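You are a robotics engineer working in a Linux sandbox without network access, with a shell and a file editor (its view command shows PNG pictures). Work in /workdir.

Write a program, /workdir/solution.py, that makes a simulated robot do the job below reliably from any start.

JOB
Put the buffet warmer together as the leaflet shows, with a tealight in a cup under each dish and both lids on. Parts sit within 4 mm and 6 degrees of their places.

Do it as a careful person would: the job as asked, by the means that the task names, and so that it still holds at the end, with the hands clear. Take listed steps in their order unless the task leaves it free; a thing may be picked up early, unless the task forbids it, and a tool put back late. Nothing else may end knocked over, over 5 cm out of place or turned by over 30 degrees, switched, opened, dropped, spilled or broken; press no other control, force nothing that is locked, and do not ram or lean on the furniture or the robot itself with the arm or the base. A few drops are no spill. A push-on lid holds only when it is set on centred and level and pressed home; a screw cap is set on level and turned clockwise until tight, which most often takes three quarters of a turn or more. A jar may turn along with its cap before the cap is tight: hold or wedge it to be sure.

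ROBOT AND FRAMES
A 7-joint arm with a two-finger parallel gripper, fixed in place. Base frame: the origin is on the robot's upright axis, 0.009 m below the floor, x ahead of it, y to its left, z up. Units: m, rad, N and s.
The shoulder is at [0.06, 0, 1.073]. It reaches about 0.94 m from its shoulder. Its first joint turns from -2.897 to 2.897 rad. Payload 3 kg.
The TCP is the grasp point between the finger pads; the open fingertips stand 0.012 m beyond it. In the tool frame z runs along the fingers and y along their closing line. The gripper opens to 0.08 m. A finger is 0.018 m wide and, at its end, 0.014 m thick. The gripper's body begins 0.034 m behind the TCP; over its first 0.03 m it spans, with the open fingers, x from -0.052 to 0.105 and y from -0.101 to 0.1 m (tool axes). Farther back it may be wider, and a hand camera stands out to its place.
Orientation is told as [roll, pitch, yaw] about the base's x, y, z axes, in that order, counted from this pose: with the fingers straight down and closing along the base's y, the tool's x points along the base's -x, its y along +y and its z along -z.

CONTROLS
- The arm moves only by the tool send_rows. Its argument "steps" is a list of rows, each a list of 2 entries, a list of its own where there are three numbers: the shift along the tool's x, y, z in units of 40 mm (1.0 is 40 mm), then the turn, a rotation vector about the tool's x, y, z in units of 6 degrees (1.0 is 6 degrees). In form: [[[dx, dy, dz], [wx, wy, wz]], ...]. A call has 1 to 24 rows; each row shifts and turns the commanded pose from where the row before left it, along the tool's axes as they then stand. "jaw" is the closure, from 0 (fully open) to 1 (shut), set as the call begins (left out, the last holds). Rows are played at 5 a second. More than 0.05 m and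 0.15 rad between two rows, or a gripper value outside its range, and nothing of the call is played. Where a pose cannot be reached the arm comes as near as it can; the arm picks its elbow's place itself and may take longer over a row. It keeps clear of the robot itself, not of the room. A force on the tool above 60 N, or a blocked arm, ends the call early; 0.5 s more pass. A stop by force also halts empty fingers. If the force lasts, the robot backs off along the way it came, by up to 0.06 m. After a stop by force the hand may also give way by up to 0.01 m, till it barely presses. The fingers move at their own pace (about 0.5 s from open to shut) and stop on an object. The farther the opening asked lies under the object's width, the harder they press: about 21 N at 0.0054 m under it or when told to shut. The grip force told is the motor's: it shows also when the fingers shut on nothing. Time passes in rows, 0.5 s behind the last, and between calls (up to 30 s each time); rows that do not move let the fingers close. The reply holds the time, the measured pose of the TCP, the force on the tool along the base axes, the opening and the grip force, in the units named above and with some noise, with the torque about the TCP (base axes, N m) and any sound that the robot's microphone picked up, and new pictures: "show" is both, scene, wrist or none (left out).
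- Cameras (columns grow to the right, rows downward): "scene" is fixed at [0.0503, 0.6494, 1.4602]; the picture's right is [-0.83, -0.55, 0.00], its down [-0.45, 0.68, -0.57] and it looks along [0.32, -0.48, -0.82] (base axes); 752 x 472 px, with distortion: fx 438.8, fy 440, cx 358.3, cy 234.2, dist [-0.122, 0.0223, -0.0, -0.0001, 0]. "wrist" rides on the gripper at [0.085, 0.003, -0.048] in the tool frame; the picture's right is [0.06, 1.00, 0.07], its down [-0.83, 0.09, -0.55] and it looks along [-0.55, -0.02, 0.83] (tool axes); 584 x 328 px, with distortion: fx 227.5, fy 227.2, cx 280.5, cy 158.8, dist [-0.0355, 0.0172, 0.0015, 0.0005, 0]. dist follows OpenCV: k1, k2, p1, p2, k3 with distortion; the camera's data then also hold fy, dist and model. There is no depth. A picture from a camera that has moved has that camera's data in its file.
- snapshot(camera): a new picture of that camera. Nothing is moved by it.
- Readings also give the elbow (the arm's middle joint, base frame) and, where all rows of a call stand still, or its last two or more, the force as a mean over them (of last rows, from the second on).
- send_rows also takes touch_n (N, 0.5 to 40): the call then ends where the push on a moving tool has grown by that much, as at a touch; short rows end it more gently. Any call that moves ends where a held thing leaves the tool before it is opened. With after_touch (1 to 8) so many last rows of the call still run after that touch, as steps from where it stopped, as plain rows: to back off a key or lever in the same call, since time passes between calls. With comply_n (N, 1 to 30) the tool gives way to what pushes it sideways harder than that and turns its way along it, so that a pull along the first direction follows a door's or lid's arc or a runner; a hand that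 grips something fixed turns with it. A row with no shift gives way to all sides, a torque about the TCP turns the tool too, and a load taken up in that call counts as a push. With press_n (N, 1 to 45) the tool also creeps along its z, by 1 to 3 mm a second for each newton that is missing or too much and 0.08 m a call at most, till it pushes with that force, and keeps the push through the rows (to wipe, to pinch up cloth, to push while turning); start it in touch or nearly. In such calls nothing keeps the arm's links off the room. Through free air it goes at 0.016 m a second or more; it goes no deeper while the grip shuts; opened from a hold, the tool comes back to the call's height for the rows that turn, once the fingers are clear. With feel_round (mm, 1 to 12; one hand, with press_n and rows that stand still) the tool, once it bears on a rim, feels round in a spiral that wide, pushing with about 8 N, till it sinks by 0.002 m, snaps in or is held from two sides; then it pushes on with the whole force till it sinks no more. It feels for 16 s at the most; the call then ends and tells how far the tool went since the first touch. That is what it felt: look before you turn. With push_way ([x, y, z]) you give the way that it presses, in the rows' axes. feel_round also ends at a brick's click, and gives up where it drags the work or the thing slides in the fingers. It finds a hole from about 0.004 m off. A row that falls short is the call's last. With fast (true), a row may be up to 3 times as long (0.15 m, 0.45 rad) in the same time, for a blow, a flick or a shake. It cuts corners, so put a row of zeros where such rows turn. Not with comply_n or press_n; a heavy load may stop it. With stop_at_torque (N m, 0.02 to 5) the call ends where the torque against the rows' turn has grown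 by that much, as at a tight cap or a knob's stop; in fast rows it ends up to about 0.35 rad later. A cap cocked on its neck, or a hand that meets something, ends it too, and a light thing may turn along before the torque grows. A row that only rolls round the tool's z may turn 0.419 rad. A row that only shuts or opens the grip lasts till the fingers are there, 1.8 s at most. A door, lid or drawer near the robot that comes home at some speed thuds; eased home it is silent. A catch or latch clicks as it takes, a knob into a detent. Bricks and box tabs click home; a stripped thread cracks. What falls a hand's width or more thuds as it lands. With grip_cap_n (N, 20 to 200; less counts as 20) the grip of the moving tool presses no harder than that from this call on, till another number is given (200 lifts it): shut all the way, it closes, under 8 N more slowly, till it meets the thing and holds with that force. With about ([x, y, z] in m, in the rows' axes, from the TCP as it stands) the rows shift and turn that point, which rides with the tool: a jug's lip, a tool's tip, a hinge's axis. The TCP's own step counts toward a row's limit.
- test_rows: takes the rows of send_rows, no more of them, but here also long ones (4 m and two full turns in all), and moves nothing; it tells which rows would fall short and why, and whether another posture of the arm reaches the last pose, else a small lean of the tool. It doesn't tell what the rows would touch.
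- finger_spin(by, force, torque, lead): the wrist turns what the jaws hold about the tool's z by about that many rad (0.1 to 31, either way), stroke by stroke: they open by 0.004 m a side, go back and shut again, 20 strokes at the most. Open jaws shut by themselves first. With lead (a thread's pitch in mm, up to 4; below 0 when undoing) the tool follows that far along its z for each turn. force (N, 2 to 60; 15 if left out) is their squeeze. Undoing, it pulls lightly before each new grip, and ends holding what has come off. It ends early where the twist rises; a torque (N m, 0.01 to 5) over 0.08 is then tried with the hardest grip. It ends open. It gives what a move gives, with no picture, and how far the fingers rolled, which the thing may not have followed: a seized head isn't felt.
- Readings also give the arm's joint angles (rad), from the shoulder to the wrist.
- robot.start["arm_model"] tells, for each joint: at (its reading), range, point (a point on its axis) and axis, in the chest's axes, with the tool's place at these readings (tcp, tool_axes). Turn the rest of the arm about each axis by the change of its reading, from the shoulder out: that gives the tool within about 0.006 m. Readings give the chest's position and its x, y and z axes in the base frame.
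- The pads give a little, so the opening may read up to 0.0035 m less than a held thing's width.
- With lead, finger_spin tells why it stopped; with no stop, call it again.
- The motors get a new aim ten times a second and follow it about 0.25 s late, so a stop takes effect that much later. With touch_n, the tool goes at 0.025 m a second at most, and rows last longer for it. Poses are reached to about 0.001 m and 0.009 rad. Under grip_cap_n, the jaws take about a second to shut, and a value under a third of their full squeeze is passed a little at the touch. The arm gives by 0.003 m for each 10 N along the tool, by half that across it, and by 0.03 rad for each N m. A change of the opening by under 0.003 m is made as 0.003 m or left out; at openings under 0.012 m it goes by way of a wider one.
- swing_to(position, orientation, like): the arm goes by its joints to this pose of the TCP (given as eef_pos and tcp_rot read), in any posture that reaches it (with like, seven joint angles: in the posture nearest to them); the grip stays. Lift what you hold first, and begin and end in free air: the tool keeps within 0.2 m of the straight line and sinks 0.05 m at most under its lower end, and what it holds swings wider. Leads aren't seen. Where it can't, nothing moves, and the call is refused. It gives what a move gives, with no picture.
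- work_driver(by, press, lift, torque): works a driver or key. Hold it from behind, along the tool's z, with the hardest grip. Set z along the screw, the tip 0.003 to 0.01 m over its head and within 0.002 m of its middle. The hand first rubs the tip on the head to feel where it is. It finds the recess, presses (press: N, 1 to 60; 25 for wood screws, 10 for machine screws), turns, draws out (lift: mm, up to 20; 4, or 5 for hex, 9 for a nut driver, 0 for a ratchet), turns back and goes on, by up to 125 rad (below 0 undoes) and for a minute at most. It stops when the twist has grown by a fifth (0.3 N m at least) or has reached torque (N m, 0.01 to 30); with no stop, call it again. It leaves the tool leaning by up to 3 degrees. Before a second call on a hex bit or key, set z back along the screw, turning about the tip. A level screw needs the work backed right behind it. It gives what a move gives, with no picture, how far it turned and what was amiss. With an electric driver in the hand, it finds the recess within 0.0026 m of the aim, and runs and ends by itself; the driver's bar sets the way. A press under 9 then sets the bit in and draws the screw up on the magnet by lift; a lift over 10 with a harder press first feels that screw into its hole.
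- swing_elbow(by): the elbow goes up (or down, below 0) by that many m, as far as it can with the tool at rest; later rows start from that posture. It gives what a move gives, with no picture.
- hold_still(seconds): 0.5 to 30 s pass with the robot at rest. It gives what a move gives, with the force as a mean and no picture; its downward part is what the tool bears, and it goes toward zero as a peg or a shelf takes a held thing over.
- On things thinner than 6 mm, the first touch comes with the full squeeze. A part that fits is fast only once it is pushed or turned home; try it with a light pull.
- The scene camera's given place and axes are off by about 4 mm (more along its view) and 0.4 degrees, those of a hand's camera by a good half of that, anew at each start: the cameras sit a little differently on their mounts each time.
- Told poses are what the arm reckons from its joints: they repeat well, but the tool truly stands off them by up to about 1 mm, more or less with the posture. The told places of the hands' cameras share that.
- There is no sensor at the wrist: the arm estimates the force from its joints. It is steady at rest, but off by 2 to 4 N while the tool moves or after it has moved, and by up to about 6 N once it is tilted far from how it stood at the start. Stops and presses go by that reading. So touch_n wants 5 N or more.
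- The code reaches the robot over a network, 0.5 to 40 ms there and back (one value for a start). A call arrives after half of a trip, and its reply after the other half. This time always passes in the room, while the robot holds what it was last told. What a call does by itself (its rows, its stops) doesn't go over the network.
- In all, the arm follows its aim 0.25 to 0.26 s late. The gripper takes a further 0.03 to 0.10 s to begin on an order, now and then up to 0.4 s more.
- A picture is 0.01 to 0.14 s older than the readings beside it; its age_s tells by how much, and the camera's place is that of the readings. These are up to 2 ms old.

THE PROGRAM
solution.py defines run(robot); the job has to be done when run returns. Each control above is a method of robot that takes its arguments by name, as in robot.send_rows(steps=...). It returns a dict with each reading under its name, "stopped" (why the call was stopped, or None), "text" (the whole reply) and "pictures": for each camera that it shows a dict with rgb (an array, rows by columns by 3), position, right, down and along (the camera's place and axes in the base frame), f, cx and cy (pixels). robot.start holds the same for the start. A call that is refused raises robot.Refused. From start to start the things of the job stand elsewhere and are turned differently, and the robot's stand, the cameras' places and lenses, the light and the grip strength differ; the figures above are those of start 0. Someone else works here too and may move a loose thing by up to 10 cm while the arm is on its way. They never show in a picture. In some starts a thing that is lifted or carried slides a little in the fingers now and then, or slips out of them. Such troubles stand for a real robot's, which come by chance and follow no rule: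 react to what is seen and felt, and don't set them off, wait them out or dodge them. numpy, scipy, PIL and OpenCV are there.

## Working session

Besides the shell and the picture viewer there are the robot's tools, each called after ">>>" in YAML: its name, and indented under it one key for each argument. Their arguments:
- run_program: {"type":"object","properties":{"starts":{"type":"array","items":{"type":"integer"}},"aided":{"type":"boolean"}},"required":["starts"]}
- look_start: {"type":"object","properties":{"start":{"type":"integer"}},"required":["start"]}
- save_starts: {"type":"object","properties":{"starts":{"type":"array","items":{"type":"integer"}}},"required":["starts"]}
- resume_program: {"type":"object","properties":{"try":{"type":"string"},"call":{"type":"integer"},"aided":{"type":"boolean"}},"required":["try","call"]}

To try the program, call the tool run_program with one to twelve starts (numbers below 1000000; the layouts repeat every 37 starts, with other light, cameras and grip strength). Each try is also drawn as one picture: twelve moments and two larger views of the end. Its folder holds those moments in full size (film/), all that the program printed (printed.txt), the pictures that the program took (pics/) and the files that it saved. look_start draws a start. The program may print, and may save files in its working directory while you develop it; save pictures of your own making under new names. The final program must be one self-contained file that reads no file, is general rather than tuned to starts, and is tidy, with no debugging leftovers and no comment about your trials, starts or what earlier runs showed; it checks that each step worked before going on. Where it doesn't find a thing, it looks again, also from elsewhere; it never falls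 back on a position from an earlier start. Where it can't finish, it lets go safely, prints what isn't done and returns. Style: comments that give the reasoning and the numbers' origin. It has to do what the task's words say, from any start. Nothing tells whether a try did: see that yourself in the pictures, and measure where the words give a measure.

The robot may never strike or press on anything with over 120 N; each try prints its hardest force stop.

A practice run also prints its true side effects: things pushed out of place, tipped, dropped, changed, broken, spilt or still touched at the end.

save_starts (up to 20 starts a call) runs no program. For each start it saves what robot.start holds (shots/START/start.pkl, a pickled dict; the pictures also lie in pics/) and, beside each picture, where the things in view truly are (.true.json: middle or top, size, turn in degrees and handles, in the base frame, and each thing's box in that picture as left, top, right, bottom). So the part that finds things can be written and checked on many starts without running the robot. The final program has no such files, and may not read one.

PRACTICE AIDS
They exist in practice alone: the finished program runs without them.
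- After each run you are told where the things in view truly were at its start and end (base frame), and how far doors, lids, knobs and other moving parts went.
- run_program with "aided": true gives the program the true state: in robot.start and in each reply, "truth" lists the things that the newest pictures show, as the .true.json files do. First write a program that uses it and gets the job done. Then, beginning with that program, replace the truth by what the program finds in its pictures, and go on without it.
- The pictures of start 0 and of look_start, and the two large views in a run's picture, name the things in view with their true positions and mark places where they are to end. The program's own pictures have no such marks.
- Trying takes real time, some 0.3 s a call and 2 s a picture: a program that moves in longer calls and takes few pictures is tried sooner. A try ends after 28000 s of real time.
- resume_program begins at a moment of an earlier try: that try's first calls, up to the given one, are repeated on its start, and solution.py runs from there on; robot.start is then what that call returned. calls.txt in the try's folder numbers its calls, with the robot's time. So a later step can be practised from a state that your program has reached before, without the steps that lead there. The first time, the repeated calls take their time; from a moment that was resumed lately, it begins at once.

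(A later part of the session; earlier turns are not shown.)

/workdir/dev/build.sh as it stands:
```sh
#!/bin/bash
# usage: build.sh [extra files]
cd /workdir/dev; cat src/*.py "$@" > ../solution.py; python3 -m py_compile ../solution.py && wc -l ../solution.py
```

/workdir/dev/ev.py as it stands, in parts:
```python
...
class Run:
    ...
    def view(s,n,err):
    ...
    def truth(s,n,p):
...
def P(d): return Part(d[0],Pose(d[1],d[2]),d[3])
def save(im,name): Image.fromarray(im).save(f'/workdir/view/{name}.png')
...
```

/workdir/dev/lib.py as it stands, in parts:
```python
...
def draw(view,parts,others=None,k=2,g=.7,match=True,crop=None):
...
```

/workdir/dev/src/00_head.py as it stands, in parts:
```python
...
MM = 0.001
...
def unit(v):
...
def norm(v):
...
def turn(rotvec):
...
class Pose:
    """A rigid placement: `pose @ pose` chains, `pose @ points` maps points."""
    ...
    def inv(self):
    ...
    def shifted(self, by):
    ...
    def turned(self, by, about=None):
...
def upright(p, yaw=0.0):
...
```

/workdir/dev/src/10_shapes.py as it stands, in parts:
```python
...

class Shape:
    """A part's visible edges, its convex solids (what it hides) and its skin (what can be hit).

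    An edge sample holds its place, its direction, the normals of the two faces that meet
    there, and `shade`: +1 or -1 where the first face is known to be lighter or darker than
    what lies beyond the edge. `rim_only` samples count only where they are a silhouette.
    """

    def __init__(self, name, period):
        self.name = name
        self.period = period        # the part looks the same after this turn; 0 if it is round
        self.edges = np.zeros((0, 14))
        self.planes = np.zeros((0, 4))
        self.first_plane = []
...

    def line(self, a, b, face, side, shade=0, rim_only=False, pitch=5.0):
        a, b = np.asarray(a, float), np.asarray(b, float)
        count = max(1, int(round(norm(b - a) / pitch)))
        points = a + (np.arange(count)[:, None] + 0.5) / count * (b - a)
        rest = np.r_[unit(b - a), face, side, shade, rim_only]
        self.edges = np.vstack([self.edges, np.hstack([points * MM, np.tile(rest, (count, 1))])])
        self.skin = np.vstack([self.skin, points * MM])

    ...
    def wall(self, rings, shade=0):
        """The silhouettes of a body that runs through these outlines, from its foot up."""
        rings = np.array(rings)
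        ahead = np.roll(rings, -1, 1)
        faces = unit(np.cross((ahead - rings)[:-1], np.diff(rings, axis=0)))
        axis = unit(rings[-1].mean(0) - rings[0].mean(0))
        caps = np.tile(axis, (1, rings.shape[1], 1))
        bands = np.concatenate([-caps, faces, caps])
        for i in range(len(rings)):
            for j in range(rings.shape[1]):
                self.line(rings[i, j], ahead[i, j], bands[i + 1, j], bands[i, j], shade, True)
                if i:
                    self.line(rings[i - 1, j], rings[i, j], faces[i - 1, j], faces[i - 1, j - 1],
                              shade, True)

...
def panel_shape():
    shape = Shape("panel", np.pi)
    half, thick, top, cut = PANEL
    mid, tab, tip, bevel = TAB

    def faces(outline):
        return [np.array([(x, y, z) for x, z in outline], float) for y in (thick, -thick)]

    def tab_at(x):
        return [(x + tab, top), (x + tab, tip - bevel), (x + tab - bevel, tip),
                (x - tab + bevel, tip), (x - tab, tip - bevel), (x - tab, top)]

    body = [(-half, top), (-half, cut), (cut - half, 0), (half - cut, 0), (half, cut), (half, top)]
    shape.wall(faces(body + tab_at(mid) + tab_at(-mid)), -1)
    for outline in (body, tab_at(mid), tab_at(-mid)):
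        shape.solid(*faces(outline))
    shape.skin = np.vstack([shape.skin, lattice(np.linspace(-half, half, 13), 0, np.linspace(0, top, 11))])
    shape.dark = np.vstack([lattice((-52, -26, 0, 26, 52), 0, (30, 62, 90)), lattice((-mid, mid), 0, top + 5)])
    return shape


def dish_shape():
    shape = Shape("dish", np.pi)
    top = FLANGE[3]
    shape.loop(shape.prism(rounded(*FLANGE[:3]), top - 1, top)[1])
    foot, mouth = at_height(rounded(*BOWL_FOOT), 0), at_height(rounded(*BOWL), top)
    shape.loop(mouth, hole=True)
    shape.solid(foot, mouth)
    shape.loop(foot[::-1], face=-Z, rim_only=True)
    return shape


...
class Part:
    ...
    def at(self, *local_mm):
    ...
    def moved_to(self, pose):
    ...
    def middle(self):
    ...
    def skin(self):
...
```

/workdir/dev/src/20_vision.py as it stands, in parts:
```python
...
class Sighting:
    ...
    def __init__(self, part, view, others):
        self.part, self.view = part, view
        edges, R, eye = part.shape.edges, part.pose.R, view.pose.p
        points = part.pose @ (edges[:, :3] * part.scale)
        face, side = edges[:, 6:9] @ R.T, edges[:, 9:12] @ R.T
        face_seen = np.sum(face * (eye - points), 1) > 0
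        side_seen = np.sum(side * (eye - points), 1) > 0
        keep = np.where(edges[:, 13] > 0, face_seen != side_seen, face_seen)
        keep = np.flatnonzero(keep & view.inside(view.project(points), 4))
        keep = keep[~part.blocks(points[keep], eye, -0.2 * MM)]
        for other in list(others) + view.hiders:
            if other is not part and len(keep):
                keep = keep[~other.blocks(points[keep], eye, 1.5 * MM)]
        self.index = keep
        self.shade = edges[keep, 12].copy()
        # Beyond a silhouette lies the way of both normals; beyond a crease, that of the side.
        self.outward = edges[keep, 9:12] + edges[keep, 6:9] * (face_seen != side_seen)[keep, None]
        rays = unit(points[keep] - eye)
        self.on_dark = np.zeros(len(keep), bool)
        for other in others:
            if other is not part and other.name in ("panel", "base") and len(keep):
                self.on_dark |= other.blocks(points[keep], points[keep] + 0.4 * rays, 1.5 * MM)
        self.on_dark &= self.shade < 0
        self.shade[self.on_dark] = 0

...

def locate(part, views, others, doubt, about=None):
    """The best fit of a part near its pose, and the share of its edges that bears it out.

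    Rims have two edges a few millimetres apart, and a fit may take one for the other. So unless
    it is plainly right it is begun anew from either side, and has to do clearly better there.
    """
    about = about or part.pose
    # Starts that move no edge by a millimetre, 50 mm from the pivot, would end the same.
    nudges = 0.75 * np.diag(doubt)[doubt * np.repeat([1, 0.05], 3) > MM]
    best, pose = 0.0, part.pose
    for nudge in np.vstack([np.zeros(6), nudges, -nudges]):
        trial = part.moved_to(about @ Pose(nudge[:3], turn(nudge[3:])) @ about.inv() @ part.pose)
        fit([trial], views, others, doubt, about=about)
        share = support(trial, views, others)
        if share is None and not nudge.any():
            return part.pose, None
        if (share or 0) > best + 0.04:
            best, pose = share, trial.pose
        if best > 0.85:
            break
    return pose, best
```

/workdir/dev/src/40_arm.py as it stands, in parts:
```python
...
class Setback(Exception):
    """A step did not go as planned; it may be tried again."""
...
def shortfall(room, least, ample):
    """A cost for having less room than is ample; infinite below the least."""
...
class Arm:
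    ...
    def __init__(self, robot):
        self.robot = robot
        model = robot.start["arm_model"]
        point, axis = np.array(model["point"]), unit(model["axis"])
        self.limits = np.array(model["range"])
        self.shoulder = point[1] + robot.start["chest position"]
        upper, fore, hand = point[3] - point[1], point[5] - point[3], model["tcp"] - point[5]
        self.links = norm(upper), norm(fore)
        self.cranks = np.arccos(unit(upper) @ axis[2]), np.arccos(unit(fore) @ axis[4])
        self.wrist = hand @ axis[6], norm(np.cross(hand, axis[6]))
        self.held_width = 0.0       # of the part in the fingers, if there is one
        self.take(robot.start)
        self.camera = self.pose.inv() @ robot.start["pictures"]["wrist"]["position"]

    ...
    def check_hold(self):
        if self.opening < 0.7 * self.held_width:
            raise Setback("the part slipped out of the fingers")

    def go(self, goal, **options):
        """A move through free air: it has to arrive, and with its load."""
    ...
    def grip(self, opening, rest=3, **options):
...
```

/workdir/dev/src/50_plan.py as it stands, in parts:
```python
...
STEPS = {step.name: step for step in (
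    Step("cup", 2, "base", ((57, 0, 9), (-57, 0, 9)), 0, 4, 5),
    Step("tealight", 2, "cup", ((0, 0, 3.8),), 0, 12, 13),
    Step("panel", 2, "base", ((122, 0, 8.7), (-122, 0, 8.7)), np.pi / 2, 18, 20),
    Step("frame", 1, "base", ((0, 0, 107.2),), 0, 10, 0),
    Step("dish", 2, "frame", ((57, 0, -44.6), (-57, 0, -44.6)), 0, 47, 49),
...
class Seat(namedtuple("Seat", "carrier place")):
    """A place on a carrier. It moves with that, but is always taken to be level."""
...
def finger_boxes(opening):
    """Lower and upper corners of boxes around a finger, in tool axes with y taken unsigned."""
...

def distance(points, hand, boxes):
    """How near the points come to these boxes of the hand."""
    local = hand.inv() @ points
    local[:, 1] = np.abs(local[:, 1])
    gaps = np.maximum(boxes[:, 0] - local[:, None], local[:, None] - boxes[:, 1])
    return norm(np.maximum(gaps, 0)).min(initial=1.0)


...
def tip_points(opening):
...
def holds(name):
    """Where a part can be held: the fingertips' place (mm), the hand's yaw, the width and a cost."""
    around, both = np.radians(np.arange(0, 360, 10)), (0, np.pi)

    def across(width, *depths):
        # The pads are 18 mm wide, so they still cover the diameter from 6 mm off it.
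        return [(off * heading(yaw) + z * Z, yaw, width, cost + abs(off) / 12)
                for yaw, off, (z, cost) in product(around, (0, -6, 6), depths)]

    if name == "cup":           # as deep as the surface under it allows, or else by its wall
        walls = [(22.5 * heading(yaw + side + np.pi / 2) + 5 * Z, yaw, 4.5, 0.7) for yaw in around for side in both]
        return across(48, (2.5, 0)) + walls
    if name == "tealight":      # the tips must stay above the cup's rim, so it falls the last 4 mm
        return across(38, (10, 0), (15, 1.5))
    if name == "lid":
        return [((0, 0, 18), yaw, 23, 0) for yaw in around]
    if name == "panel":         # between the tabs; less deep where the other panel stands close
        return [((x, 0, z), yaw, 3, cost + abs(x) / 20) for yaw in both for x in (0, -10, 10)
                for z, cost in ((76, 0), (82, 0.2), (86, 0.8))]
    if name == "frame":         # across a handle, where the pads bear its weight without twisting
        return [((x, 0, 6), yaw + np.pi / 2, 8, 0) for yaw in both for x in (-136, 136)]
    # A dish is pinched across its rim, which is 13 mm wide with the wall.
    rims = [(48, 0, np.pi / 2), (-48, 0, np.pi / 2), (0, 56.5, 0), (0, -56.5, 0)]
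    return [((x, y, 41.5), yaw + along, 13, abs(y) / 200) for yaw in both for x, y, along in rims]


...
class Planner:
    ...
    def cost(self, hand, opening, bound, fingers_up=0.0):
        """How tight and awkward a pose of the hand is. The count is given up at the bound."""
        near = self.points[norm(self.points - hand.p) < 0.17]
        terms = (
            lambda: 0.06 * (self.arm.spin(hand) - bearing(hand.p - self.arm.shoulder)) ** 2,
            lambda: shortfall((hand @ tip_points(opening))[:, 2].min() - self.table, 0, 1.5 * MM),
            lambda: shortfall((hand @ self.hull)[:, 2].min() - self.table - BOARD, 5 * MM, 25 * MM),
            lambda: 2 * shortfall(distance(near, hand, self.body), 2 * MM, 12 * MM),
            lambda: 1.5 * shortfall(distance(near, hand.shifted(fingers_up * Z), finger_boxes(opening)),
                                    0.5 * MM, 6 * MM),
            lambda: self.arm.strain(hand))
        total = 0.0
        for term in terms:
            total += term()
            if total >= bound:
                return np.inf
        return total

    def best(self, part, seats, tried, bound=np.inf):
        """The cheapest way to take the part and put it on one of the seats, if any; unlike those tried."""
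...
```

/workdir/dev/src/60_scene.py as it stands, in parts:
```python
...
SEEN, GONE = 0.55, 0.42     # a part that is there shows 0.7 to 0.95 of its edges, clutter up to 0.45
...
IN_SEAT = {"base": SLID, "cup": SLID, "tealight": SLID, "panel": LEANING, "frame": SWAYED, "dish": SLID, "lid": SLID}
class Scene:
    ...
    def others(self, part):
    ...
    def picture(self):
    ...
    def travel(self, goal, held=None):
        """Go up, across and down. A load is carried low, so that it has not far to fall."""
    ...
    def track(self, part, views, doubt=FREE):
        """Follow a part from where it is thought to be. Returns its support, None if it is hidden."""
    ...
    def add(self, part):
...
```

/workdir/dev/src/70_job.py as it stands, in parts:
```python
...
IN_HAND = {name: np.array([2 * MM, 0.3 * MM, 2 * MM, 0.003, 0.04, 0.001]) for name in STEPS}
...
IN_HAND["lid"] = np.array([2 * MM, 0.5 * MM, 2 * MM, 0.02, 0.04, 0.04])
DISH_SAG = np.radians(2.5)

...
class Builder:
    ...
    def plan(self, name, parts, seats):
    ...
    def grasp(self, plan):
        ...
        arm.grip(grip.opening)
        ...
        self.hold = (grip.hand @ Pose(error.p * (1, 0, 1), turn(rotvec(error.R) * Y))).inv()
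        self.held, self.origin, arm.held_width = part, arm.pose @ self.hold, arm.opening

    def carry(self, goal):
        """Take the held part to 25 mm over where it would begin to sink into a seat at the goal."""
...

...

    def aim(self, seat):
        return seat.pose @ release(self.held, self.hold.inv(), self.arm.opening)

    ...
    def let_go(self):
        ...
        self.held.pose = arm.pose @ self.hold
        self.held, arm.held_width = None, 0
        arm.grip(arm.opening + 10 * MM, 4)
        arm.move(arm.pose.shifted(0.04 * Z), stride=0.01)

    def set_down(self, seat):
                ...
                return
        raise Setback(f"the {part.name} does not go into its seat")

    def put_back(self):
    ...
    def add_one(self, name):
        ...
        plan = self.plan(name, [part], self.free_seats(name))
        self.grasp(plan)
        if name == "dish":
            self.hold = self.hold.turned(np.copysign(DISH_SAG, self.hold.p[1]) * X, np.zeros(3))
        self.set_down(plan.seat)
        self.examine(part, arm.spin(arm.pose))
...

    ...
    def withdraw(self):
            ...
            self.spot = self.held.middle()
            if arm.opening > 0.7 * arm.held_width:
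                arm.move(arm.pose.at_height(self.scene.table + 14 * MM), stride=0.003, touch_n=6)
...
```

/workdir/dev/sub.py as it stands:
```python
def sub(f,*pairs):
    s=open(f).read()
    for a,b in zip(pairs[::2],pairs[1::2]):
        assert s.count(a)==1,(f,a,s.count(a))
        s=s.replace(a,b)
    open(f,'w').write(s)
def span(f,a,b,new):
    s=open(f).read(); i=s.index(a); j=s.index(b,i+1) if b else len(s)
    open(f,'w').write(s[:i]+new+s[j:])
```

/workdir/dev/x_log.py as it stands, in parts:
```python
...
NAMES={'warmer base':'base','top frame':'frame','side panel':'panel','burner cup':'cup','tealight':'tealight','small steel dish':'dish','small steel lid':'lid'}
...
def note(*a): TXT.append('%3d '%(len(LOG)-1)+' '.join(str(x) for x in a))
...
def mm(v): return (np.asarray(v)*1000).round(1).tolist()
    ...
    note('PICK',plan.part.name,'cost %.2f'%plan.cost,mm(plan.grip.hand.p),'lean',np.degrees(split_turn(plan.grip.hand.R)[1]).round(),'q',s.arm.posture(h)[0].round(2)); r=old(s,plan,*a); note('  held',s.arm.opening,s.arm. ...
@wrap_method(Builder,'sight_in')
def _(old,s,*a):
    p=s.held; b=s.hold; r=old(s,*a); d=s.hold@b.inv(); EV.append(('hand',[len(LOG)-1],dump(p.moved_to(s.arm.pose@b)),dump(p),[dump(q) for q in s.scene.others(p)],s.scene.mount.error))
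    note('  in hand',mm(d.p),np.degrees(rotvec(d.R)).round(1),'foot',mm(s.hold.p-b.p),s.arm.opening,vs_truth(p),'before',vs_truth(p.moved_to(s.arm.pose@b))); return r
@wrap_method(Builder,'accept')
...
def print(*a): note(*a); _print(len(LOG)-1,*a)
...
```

View /workdir/view/ev.png

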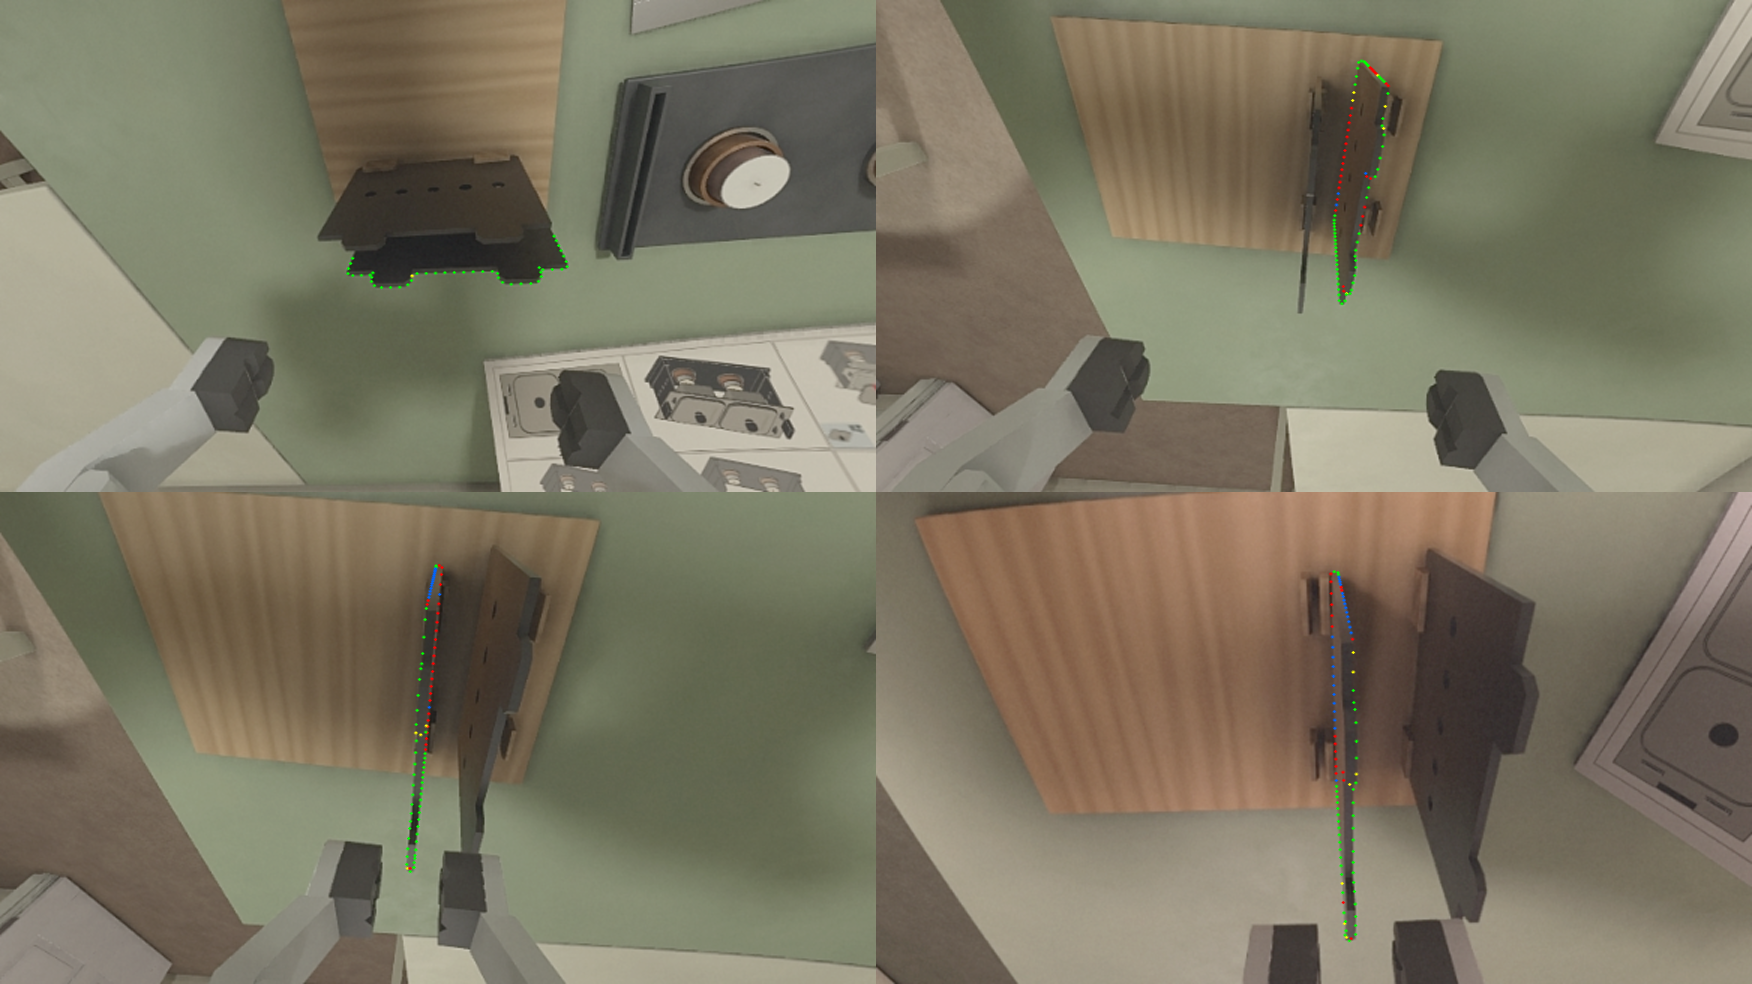

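```bash
cd /workdir/dev; grep -B1 "in hand" ../runs/011_start0/notes.txt | grep "in hand" | cut -c1-4 | tr '\n' ' '; python3 - <<'EOF'
from ev import *
R=Run('011_start0'); Q=Run('010_start9')
ims=[]; seen=set()
for r in (R,Q):
  for e in r.EV:
    if e[0]=='hand' and (e[2][0] not in seen or e[2][0]=='panel') and e[2][0]!='dish':
        seen.add(e[2][0]); v=r.view(e[1][0],e[5]); 
        if e[2][0]=='panel':
            a=draw(v,[P(e[3])],[P(d) for d in e[4]],k=2)[:,470:690]; b=cv2.resize(gam(v.rgb,.7),None,fx=2,fy=2,interpolation=cv2.INTER_CUBIC)[:,470:690]; ims.append(('p',np.hstack([a,b])))
        else: ims.append(('o',draw(v,[P(e[3])],[P(d) for d in e[4]],k=1)[:,72:512]))
top=np.hstack([i for k,i in ims if k=='p'][:4]); bot=np.hstack([i for k,i in ims if k=='o'][:4]); save(np.vstack([top,bot]),'ev')
EOF
```

```text
 40   74  113  149  155  234  261  370  374  403  436  469  500  
```

View /workdir/view/ev.png

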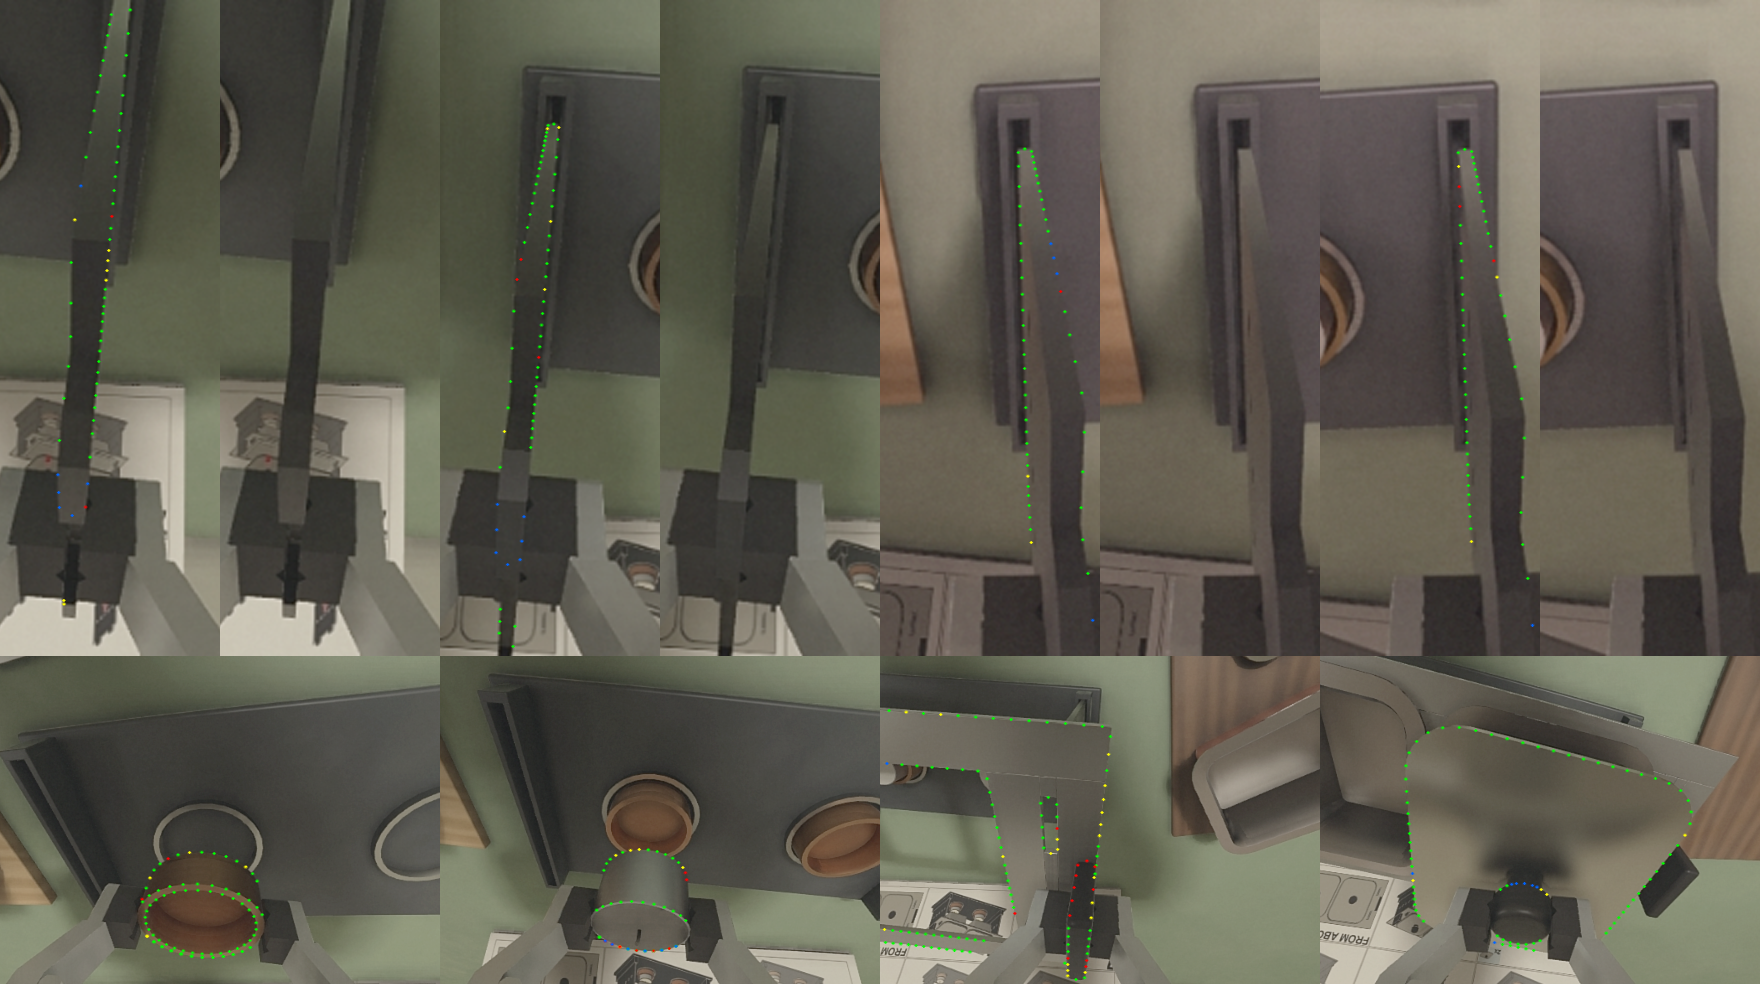

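```bash
cd /workdir/dev; python3 - <<'EOF'
from sub import *
f='src/10_shapes.py'
sub(f,'''`rim_only` samples count only where they are a silhouette.''','''Its `kind` tells when it can be seen.''',
'''class Shape:''','''# An edge shows whenever its first face does, only as a silhouette, or only in a close-up.
PLAIN, SILHOUETTE, CLOSE_UP = range(3)


class Shape:''',
'shade=0, rim_only=False, pitch','shade=0, kind=PLAIN, pitch','side, shade, rim_only]','side, shade, kind]',
'bands[i, j], shade, True)','bands[i, j], shade, SILHOUETTE)','''                              shade, True)''','''                              shade, SILHOUETTE)''','rim_only=True','kind=SILHOUETTE',
'''    shape.wall(faces(body + tab_at(mid) + tab_at(-mid)), -1)
''','''    front, back = faces(body + tab_at(mid) + tab_at(-mid))
    shape.wall([front, back], -1)
    shape.edges = shape.edges[shape.edges[:, 2] > 0]    # its foot is lost in its own shadow
    # A held panel is seen edge-on, and only the creases across its edge tell if it has slid.
    sides = unit(np.cross(np.roll(front, -1, 0) - front, -Y))
    for k, corner in enumerate(front):
        shape.line(corner * (1, 0.7, 1), corner * (1, -0.7, 1), sides[k], sides[k - 1], 0, CLOSE_UP, 0.7)
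''')
f='src/20_vision.py'
sub(f,'''        keep = np.where(edges[:, 13] > 0, face_seen != side_seen, face_seen)
''','''        close_up = (face_seen | side_seen) & (norm(part.middle() - eye) < 0.145)
        keep = np.choose(edges[:, 13].astype(int), (face_seen, face_seen != side_seen, close_up))
''',
'def locate(part, views, others, doubt, about=None):','def locate(part, views, others, doubt, about=None, sinks=()):',
'''has to do clearly better there.
''','''has to do clearly better there.
    It is also begun from each of the `sinks` lower down.
''',
'''    for nudge in np.vstack([np.zeros(6), nudges, -nudges]):
        trial = part.moved_to(about @ Pose(nudge[:3], turn(nudge[3:])) @ about.inv() @ part.pose)
''','''    starts = [about @ Pose(nudge[:3], turn(nudge[3:])) @ about.inv() @ part.pose for nudge in (*nudges, *-nudges)]
    for start in [part.pose] + starts + [part.pose.shifted(-sink * Z) for sink in sinks]:
        trial = part.moved_to(start)
''','not nudge.any():','start is part.pose:')
f='src/40_arm.py'
sub(f,'''        self.held_width = 0.0       # of the part in the fingers, if there is one
''','''        self.loaded = False
''','''        if self.opening < 0.7 * self.held_width:
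''','''        # The thinnest hold, a panel between the very tips, reads 2 mm.
        if self.loaded and self.opening < 0.8 * MM:
''')
f='src/50_plan.py'
sub(f,'((76, 0), (82, 0.2), (86, 0.8))','((69, 0), (76, 0.1), (82, 0.4), (86, 1))',
'''            lambda: 1.5 * shortfall(distance(near, hand.shifted(fingers_up * Z), finger_boxes(opening)),
                                    0.5 * MM, 6 * MM),
''','''            lambda: tightness(distances(near, hand.shifted(fingers_up * Z), finger_boxes(opening))),
''','shortfall(distance(near, hand, self.body), 2','shortfall(distances(near, hand, self.body).min(), 2',
'''def distance(points, hand, boxes):
    """How near the points come to these boxes of the hand."""''','''def distances(points, hand, boxes):
    """How near the points come to each of these boxes of the hand."""''',
'''.min(initial=1.0)
''','''.min(0, initial=1.0)


def tightness(gaps):
    """A cost for small gaps beside the fingers; steep under 2.5 mm, which sight and arm may use up."""
    return shortfall(gaps.min(), 0.5 * MM, 6 * MM) + sum(2 * shortfall(gap, 0.5 * MM, 2.5 * MM) for gap in gaps)
''')
f='src/70_job.py'
span(f,'    def carry(','    def aim(','''    def see_hold(self):
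        """Measure how the held part sits in the fingers. Returns the view."""
        arm, scene, part = self.arm, self.scene, self.held
        view = scene.picture()
        arm.check_hold()
        part.pose = arm.pose @ self.hold
        depth = part.skin()[:, 2].max() - (arm.pose @ tip_points(0))[:, 2].min()
        pose, share = locate(part, [view], scene.others(part), IN_HAND[part.name], arm.pose,
                             np.arange(3 * MM, depth, 1.5 * MM))
        self.share=share
        if share and share > SEEN:
            part.pose, self.hold = pose, arm.pose.inv() @ pose
        return view

    def lift(self):
        self.arm.go(self.arm.pose.shifted(25 * MM * Z), stride=0.006)

    def pick_up(self, plan):
        self.grasp(plan)
        self.lift()
        if plan.part.name == "dish":
            self.hold = self.hold.turned(np.copysign(DISH_SAG, self.hold.p[1]) * X, np.zeros(3))
        self.see_hold()
        if norm(self.hold.inv().p - plan.grip.hand.p) > 7 * MM:
            raise Setback(f"the {plan.part.name} has slid too far to be carried")

    def carry(self, goal):
        """Take the held part to 25 mm over where it would begin to sink into a seat at the goal."""
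        part = self.held
        part.pose = self.arm.pose @ self.hold
        hand = goal.shifted((STEPS[part.name].entry * part.scale + 25) * MM * Z) @ self.hold.inv()
        if norm((goal.p - part.pose.p)[:2]) < 12 * MM:
            self.arm.go(hand, stride=0.006)
        else:
            self.scene.travel(hand, part)

    def sight_in(self, seat):
        """See the held part and what it goes onto in one picture, so that the camera's errors cancel."""
        view, carrier = self.see_hold(), seat.carrier
        # A dish goes wherever the frame sways.
        for part in (carrier.seat.carrier, carrier) if carrier.name == "dish" else (carrier,):
            share = self.scene.track(part, [view], IN_SEAT[part.name])
            if share is not None and share < GONE:
                self.spot = part.middle()
                raise Setback(f"the {part.name} is not where it was")

''')
sub(f,'''        self.grasp(plan)
        if name == "dish":
            self.hold = self.hold.turned(np.copysign(DISH_SAG, self.hold.p[1]) * X, np.zeros(3))
''','''        self.pick_up(plan)
''','''                return
        raise Setback(f"the {part.name} does not go''','''                return
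            self.lift()
        raise Setback(f"the {part.name} does not go''',
'arm.held_width = part, arm.pose @ self.hold, arm.opening','arm.loaded = part, arm.pose @ self.hold, True',
'''        self.held, arm.held_width = None, 0
        arm.grip(arm.opening''','''        self.held, arm.loaded = None, False
        arm.grip(arm.opening''','arm.opening > 0.7 * arm.held_width','arm.opening > 0.8 * MM','self.held, arm.held_width = None, 0','self.held, arm.loaded = None, False','np.radians(2.5)','np.radians(2)')
sub('x_log.py',"(Builder,'sight_in')","(Builder,'see_hold')","note('  in hand',","note('  in hand',p.name,s.share and round(s.share,2),")
EOF
cat > t8.py <<'EOF'
from ev import *
import time
for r in sys.argv[1:]:
    R=Run(r)
    for e in R.EV:
        if e[0]=='hand':
            n=e[1][0]; v=R.view(n,e[5]); O=[P(d) for d in e[4]]; h=R.pose(n); out=[]; t0=time.time()
            for up in (0,2.5,5,8,12,17):
                p=P(e[2]); q=p.pose; p.pose=p.pose.shifted(up*MM*Z)
                depth = p.skin()[:, 2].max() - (h @ tip_points(0))[:, 2].min()
                p.pose,s=locate(p,[v],O,IN_HAND[p.name],h,np.arange(3*MM,depth,1.5*MM))
                out.append('%.2f %s'%(s or -1,((p.pose.p-q.p)@h.R*1000).round(1)[[0,2]].tolist()))
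            print(n,p.name,' | '.join(out),round((time.time()-t0)/6,2))
EOF
python3 t8.py 011_start0 010_start9; cat t5.py
```

```text
40 cup 0.97 [0.1, 1.0] | 0.97 [0.1, 1.0] | 0.98 [0.1, 1.0] | 0.98 [0.1, 1.0] | 0.97 [0.1, 1.0] | 0.98 [0.1, 1.0] 0.09
74 cup 0.98 [-0.0, 0.3] | 0.98 [-0.0, 0.3] | 0.98 [-0.0, 0.3] | 0.98 [-0.0, 0.3] | 0.98 [-0.0, 0.3] | 0.98 [-0.0, 0.3] 0.08
113 tealight 0.71 [-0.4, -0.2] | 0.71 [-0.4, -0.2] | 0.68 [0.3, -1.4] | 0.68 [0.3, -1.4] | 0.69 [1.1, -2.7] | 0.68 [0.3, -1.4] 0.15
149 tealight 0.94 [-0.1, 3.5] | 0.94 [-0.1, 3.5] | 0.94 [-0.1, 3.5] | 0.94 [-0.1, 3.5] | 0.94 [-0.1, 3.5] | 0.94 [-0.1, 3.5] 0.1
155 tealight 0.91 [-1.1, 2.6] | 0.91 [-1.1, 2.6] | 0.91 [-1.1, 2.6] | 0.91 [-1.1, 2.6] | 0.91 [-1.1, 2.6] | 0.91 [-1.1, 2.6] 0.08
234 panel 0.70 [0.9, -0.8] | 0.73 [-0.1, -0.1] | 0.71 [0.9, -0.8] | 0.71 [0.9, -0.8] | 0.70 [0.9, -0.8] | 0.71 [0.9, -0.8] 0.2
261 panel 0.69 [-1.1, 0.3] | 0.69 [-1.1, 0.3] | 0.69 [-1.1, 0.3] | 0.69 [-1.1, 0.3] | 0.68 [1.3, -11.7] | 0.66 [1.3, -12.0] 0.27
370 frame 0.91 [0.3, 1.3] | 0.91 [0.3, 1.3] | 0.91 [0.3, 1.3] | 0.91 [0.3, 1.3] | 0.91 [0.3, 1.3] | 0.91 [0.3, 1.3] 0.11
374 frame 0.86 [0.3, -0.3] | 0.91 [-0.3, -0.3] | 0.91 [-0.2, -0.3] | 0.91 [-0.3, -0.3] | 0.91 [-0.3, -0.3] | 0.91 [-0.3, -0.3] 0.1
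403 dish 0.82 [-0.6, 0.8] | 0.82 [-0.6, 0.8] | 0.82 [-0.6, 0.9] | 0.82 [-0.6, 0.9] | 0.82 [-0.6, 0.8] | 0.82 [-0.6, 0.9] 0.19
436 dish 0.82 [-0.4, 0.4] | 0.82 [-0.4, 0.4] | 0.82 [-0.4, 0.4] | 0.82 [-0.4, 0.4] | 0.82 [-0.4, 0.4] | 0.82 [-0.4, 0.4] 0.19
469 lid 0.81 [0.1, 0.2] | 0.81 [0.1, 0.2] | 0.81 [0.1, 0.2] | 0.81 [0.1, 0.2] | 0.81 [0.1, 0.2] | 0.81 [0.1, 0.2] 0.2
500 lid 0.81 [0.4, -0.2] | 0.81 [0.4, -0.2] | 0.81 [0.4, -0.2] | 0.81 [0.4, -0.2] | 0.81 [0.4, -0.2] | 0.81 [0.4, -0.2] 0.2
44 cup 0.97 [0.4, 0.0] | 0.97 [0.3, 0.1] | 0.97 [0.4, -0.0] | 0.97 [0.4, -0.0] | -1.00 [0.1, -12.0] | -1.00 [0.1, -17.0] 0.04
83 cup 0.97 [0.6, 0.1] | 0.97 [0.9, -0.2] | 0.97 [0.6, 0.1] | 0.97 [0.6, 0.1] | 0.92 [0.4, -13.9] | 0.92 [0.8, -14.5] 0.04
120 tealight 0.93 [-0.4, 0.2] | 0.93 [-0.1, -0.2] | 0.93 [-0.2, -0.1] | 0.93 [-0.2, -0.1] | 0.93 [-0.2, -0.0] | 0.93 [-0.2, -0.1] 0.05
155 tealight 0.86 [-0.2, -0.0] | 0.86 [0.2, -0.5] | 0.86 [0.0, -0.3] | 0.86 [0.0, -0.3] | 0.86 [-0.0, -0.2] | -1.00 [-0.1, -17.0] 0.04
190 panel 0.71 [-0.3, 1.6] | 0.71 [-0.3, 1.6] | 0.71 [-0.3, 1.6] | 0.71 [-0.3, 1.6] | 0.71 [-0.3, 1.6] | 0.71 [-0.3, 1.6] 0.24
224 panel 0.85 [-0.4, 1.9] | 0.85 [-0.4, 1.9] | 0.85 [-0.4, 1.9] | 0.85 [-0.4, 1.9] | 0.85 [-0.4, 1.9] | 0.85 [-0.4, 1.9] 0.08
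389 frame 0.90 [0.2, 0.5] | 0.94 [-0.2, 1.8] | 0.93 [-0.4, 1.9] | 0.93 [-0.4, 1.9] | 0.93 [-0.2, 1.8] | 0.93 [-0.4, 1.9] 0.08
393 frame 0.89 [-0.2, 1.5] | 0.89 [0.3, 0.3] | 0.90 [-0.3, 1.6] | 0.90 [-0.3, 1.6] | 0.91 [-0.2, 1.6] | 0.90 [-0.3, 1.6] 0.08
441 dish 0.87 [-1.0, -1.3] | 0.87 [-1.0, -1.4] | 0.87 [-1.0, -1.4] | 0.87 [-1.0, -1.4] | 0.87 [-1.0, -1.4] | 0.87 [-1.0, -1.4] 0.07
478 dish 0.92 [-1.2, -1.0] | 0.92 [-1.2, -1.1] | 0.92 [-1.2, -1.1] | 0.92 [-1.2, -1.1] | 0.89 [-0.9, -1.6] | 0.92 [-1.2, -1.1] 0.08
from lib import *
import time,types
def leaflet_pts(T):
    t=[t for t in T if 'leaflet' in t['name']]
    return t[0] if t else None
for s in range(20):
    st=pickle.load(open(f'../shots/{s}/start.pkl','rb')); T=truth_of(s); P=tilted(T,truth_parts(T)); arm=Arm(types.SimpleNamespace(start=st))
    b=[p for p in P if p.name=='base'][0]; placed=[b]; out=[]; t0=time.time()
    for step in STEPS:
        seats=[upright(c.at(*a),c.pose.yaw+step.yaw) for c in placed if c.name==step.carrier for a in step.places]
        for i in range(step.count):
            pl=[Planner(arm,b.pose.p[2],[q for q in P if q is not p]).best(step,p,seats,[]) for p in P if p.name==step.name and p not in placed]
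            if not any(pl): out.append(step.name[0]+(':NONE' if pl else ':-')); continue
            pl=min(filter(None,pl),key=lambda p:p.cost)
            sk=pl.part.skin(); ob=np.vstack([q.skin() for q in P if q is not pl.part])
            d=norm(sk[:,None,:2]-ob[None,:,:2]); d[sk[:,None,2]>ob[None,:,2]]=1; up=d.min()*1000
            pl.part.pose=pl.seat; placed.append(pl.part); seats=[x for x in seats if norm(x.p-pl.seat.p)>.01]
            out.append('%s%.1f/%d%s'%(step.name[0],pl.cost,np.degrees(split_turn(pl.grip.hand.R)[1][1]*-1.001),'(up%d)'%up if up<5 else ''))
    print(s,'%.0fs'%(time.time()-t0),*out)
```

```bash
cd /workdir/dev; python3 - <<'EOF'
from sub import *
sub('src/20_vision.py','if share is None and start is part.pose:','if share is None and start is part.pose and not len(sinks):')
sub('t5.py','for step in STEPS:','for step in STEPS.values():','upright(c.at(*a),c.pose.yaw+step.yaw)','Seat(c,upright(np.array(a)*MM*c.scale,step.yaw))','best(step,p','best(p','pl.part.pose=pl.seat;','pl.part.pose=pl.seat.pose;','x.p-pl.seat.p','x.pose.p-pl.seat.pose.p',"'(up%d)'%up if up<5 else ''","('(up%d)'%up if up<5 else '')+('[%d,%d]'%(pl.grip.hand.p[2]*1000,pl.grip.opening*1000) if step.name=='panel' else '')")
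EOF
cat > slides.py <<'EOF'
"""list slides of held parts from aided logs"""
from ev import *
for r in sys.argv[1:]:
    R=Run(os.path.basename(r)); held=None; out=[]
    for n,(nm,k,rep) in enumerate(R.LOG):
        T=[t for t in rep.get('truth') or [] if t['name'] in NAMES and t['name']!='warmer base']; h=R.pose(n)
        if k.get('jaw')==1 and T:
            e=[e for e in R.EV if e[0]=='track' and len(e[1])==1 and e[1][0]<n][-1]; p=P(e[3]); t=R.truth(n,p)
            held=t and dict(name=t['name'],loc=h.inv()@t['centre'],t0=rep['clock'],z0=h.p[2],tilt=t['tilt']); continue
        if 'jaw' in k: held=None
        if held:
            c=[t for t in T if t['name']==held['name']]
            if not c: continue
            t=min(c,key=lambda t:norm(h@held['loc']-t['centre'])); d=(h.inv()@t['centre']-held['loc'])*1000
            if norm(d)>2.2 and (norm(d)<60 or rep['gripper_width']<.001):
                out.append('   %d %s +%.0fs up%d d%s tilt%d w%.1f'%(n,NAMES[t['name']],rep['clock']-held['t0'],(h.p[2]-held['z0'])*1000,d.round().astype(int).tolist(),t['tilt'],rep['gripper_width']*1000)); held['loc']=h.inv()@t['centre']
                if rep['gripper_width']<.001: held=None
    print(r,'grip %d'%max(l[2]['grasp_force'] for l in R.LOG),*out,sep='\n' if out else ' ')
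EOF
python3 t5.py | cut -c1-150 | sed -n '1p;3p;5p;11p;17p;20p'; python3 slides.py 009_start9 009_start7 010_start9 010_start7 011_start9 011_start0; ./build.sh x_log.py
```

```text
0 2s c0.0/0 c0.0/0 t0.2/5 t0.3/5 p1.8/0[97,8] p0.8/10[81,16] f0.0/0 d0.1/0 d0.3/5 l0.0/0 l0.0/0
2 2s c0.0/0 c0.4/5 t0.0/0 t1.0/20 p0.1/0[87,16] p0.1/0[80,16] f0.1/0 d0.0/0 d0.0/0 l0.0/0 l0.0/0
4 4s c0.0/0 c1.1/5 t0.0/0 t1.5/30 p0.2/0[86,16] p0.1/0[79,16] f0.0/0 d0.0/0 d0.5/5 l0.0/0 l0.2/0
10 7s c0.0/0 c1.7/20 t0.0/0 t1.7/-25 p0.1/0[82,16] p0.0/0[76,16] f0.2/0 d0.0/0 d0.1/0 l0.0/0 l0.0/0
16 6s c0.0/0 c0.0/0 t0.0/0 t3.0/-20 p0.8/0[85,8] p1.2/5[79,16] f0.0/0 d0.5/0 d2.3/35 l0.0/0 l0.0/0
19 2s c0.1/0 c0.2/0 t0.1/0 t1.2/-15 p1.9/0[92,8] p0.1/0[76,16] f0.0/0 d0.0/0 d0.0/0 l0.0/0 l0.0/0
009_start9
grip 59
   339 dish +15s up99 d[-1, 1, 2] tilt5 w11.8
   353 dish +30s up94 d[3, 0, -2] tilt11 w11.8
   609 dish +36s up9 d[0, -1, 2] tilt4 w11.8
009_start7
grip 47
   365 dish +8s up145 d[0, 1, 2] tilt3 w11.7
   404 dish +8s up146 d[-1, 0, 2] tilt3 w11.7
010_start9 grip 59
010_start7
grip 47
   482 dish +10s up119 d[0, 0, 3] tilt0 w11.8
   510 dish +2s up25 d[0, -1, 2] tilt3 w11.7
011_start9
grip 59
   56 cup +3s up81 d[0, 0, 5] tilt0 w44.1
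   157 tealight +7s up70 d[0, 1, 3] tilt0 w35.3
   189 panel +2s up24 d[1, 0, 18] tilt0 w2.0
011_start0
grip 21
   147 tealight +7s up133 d[1, 1, 4] tilt1 w36.4
   399 dish +2s up24 d[0, -2, 3] tilt4 w12.8
   433 dish +4s up158 d[0, 1, 2] tilt3 w12.8
1609 ../solution.py
```

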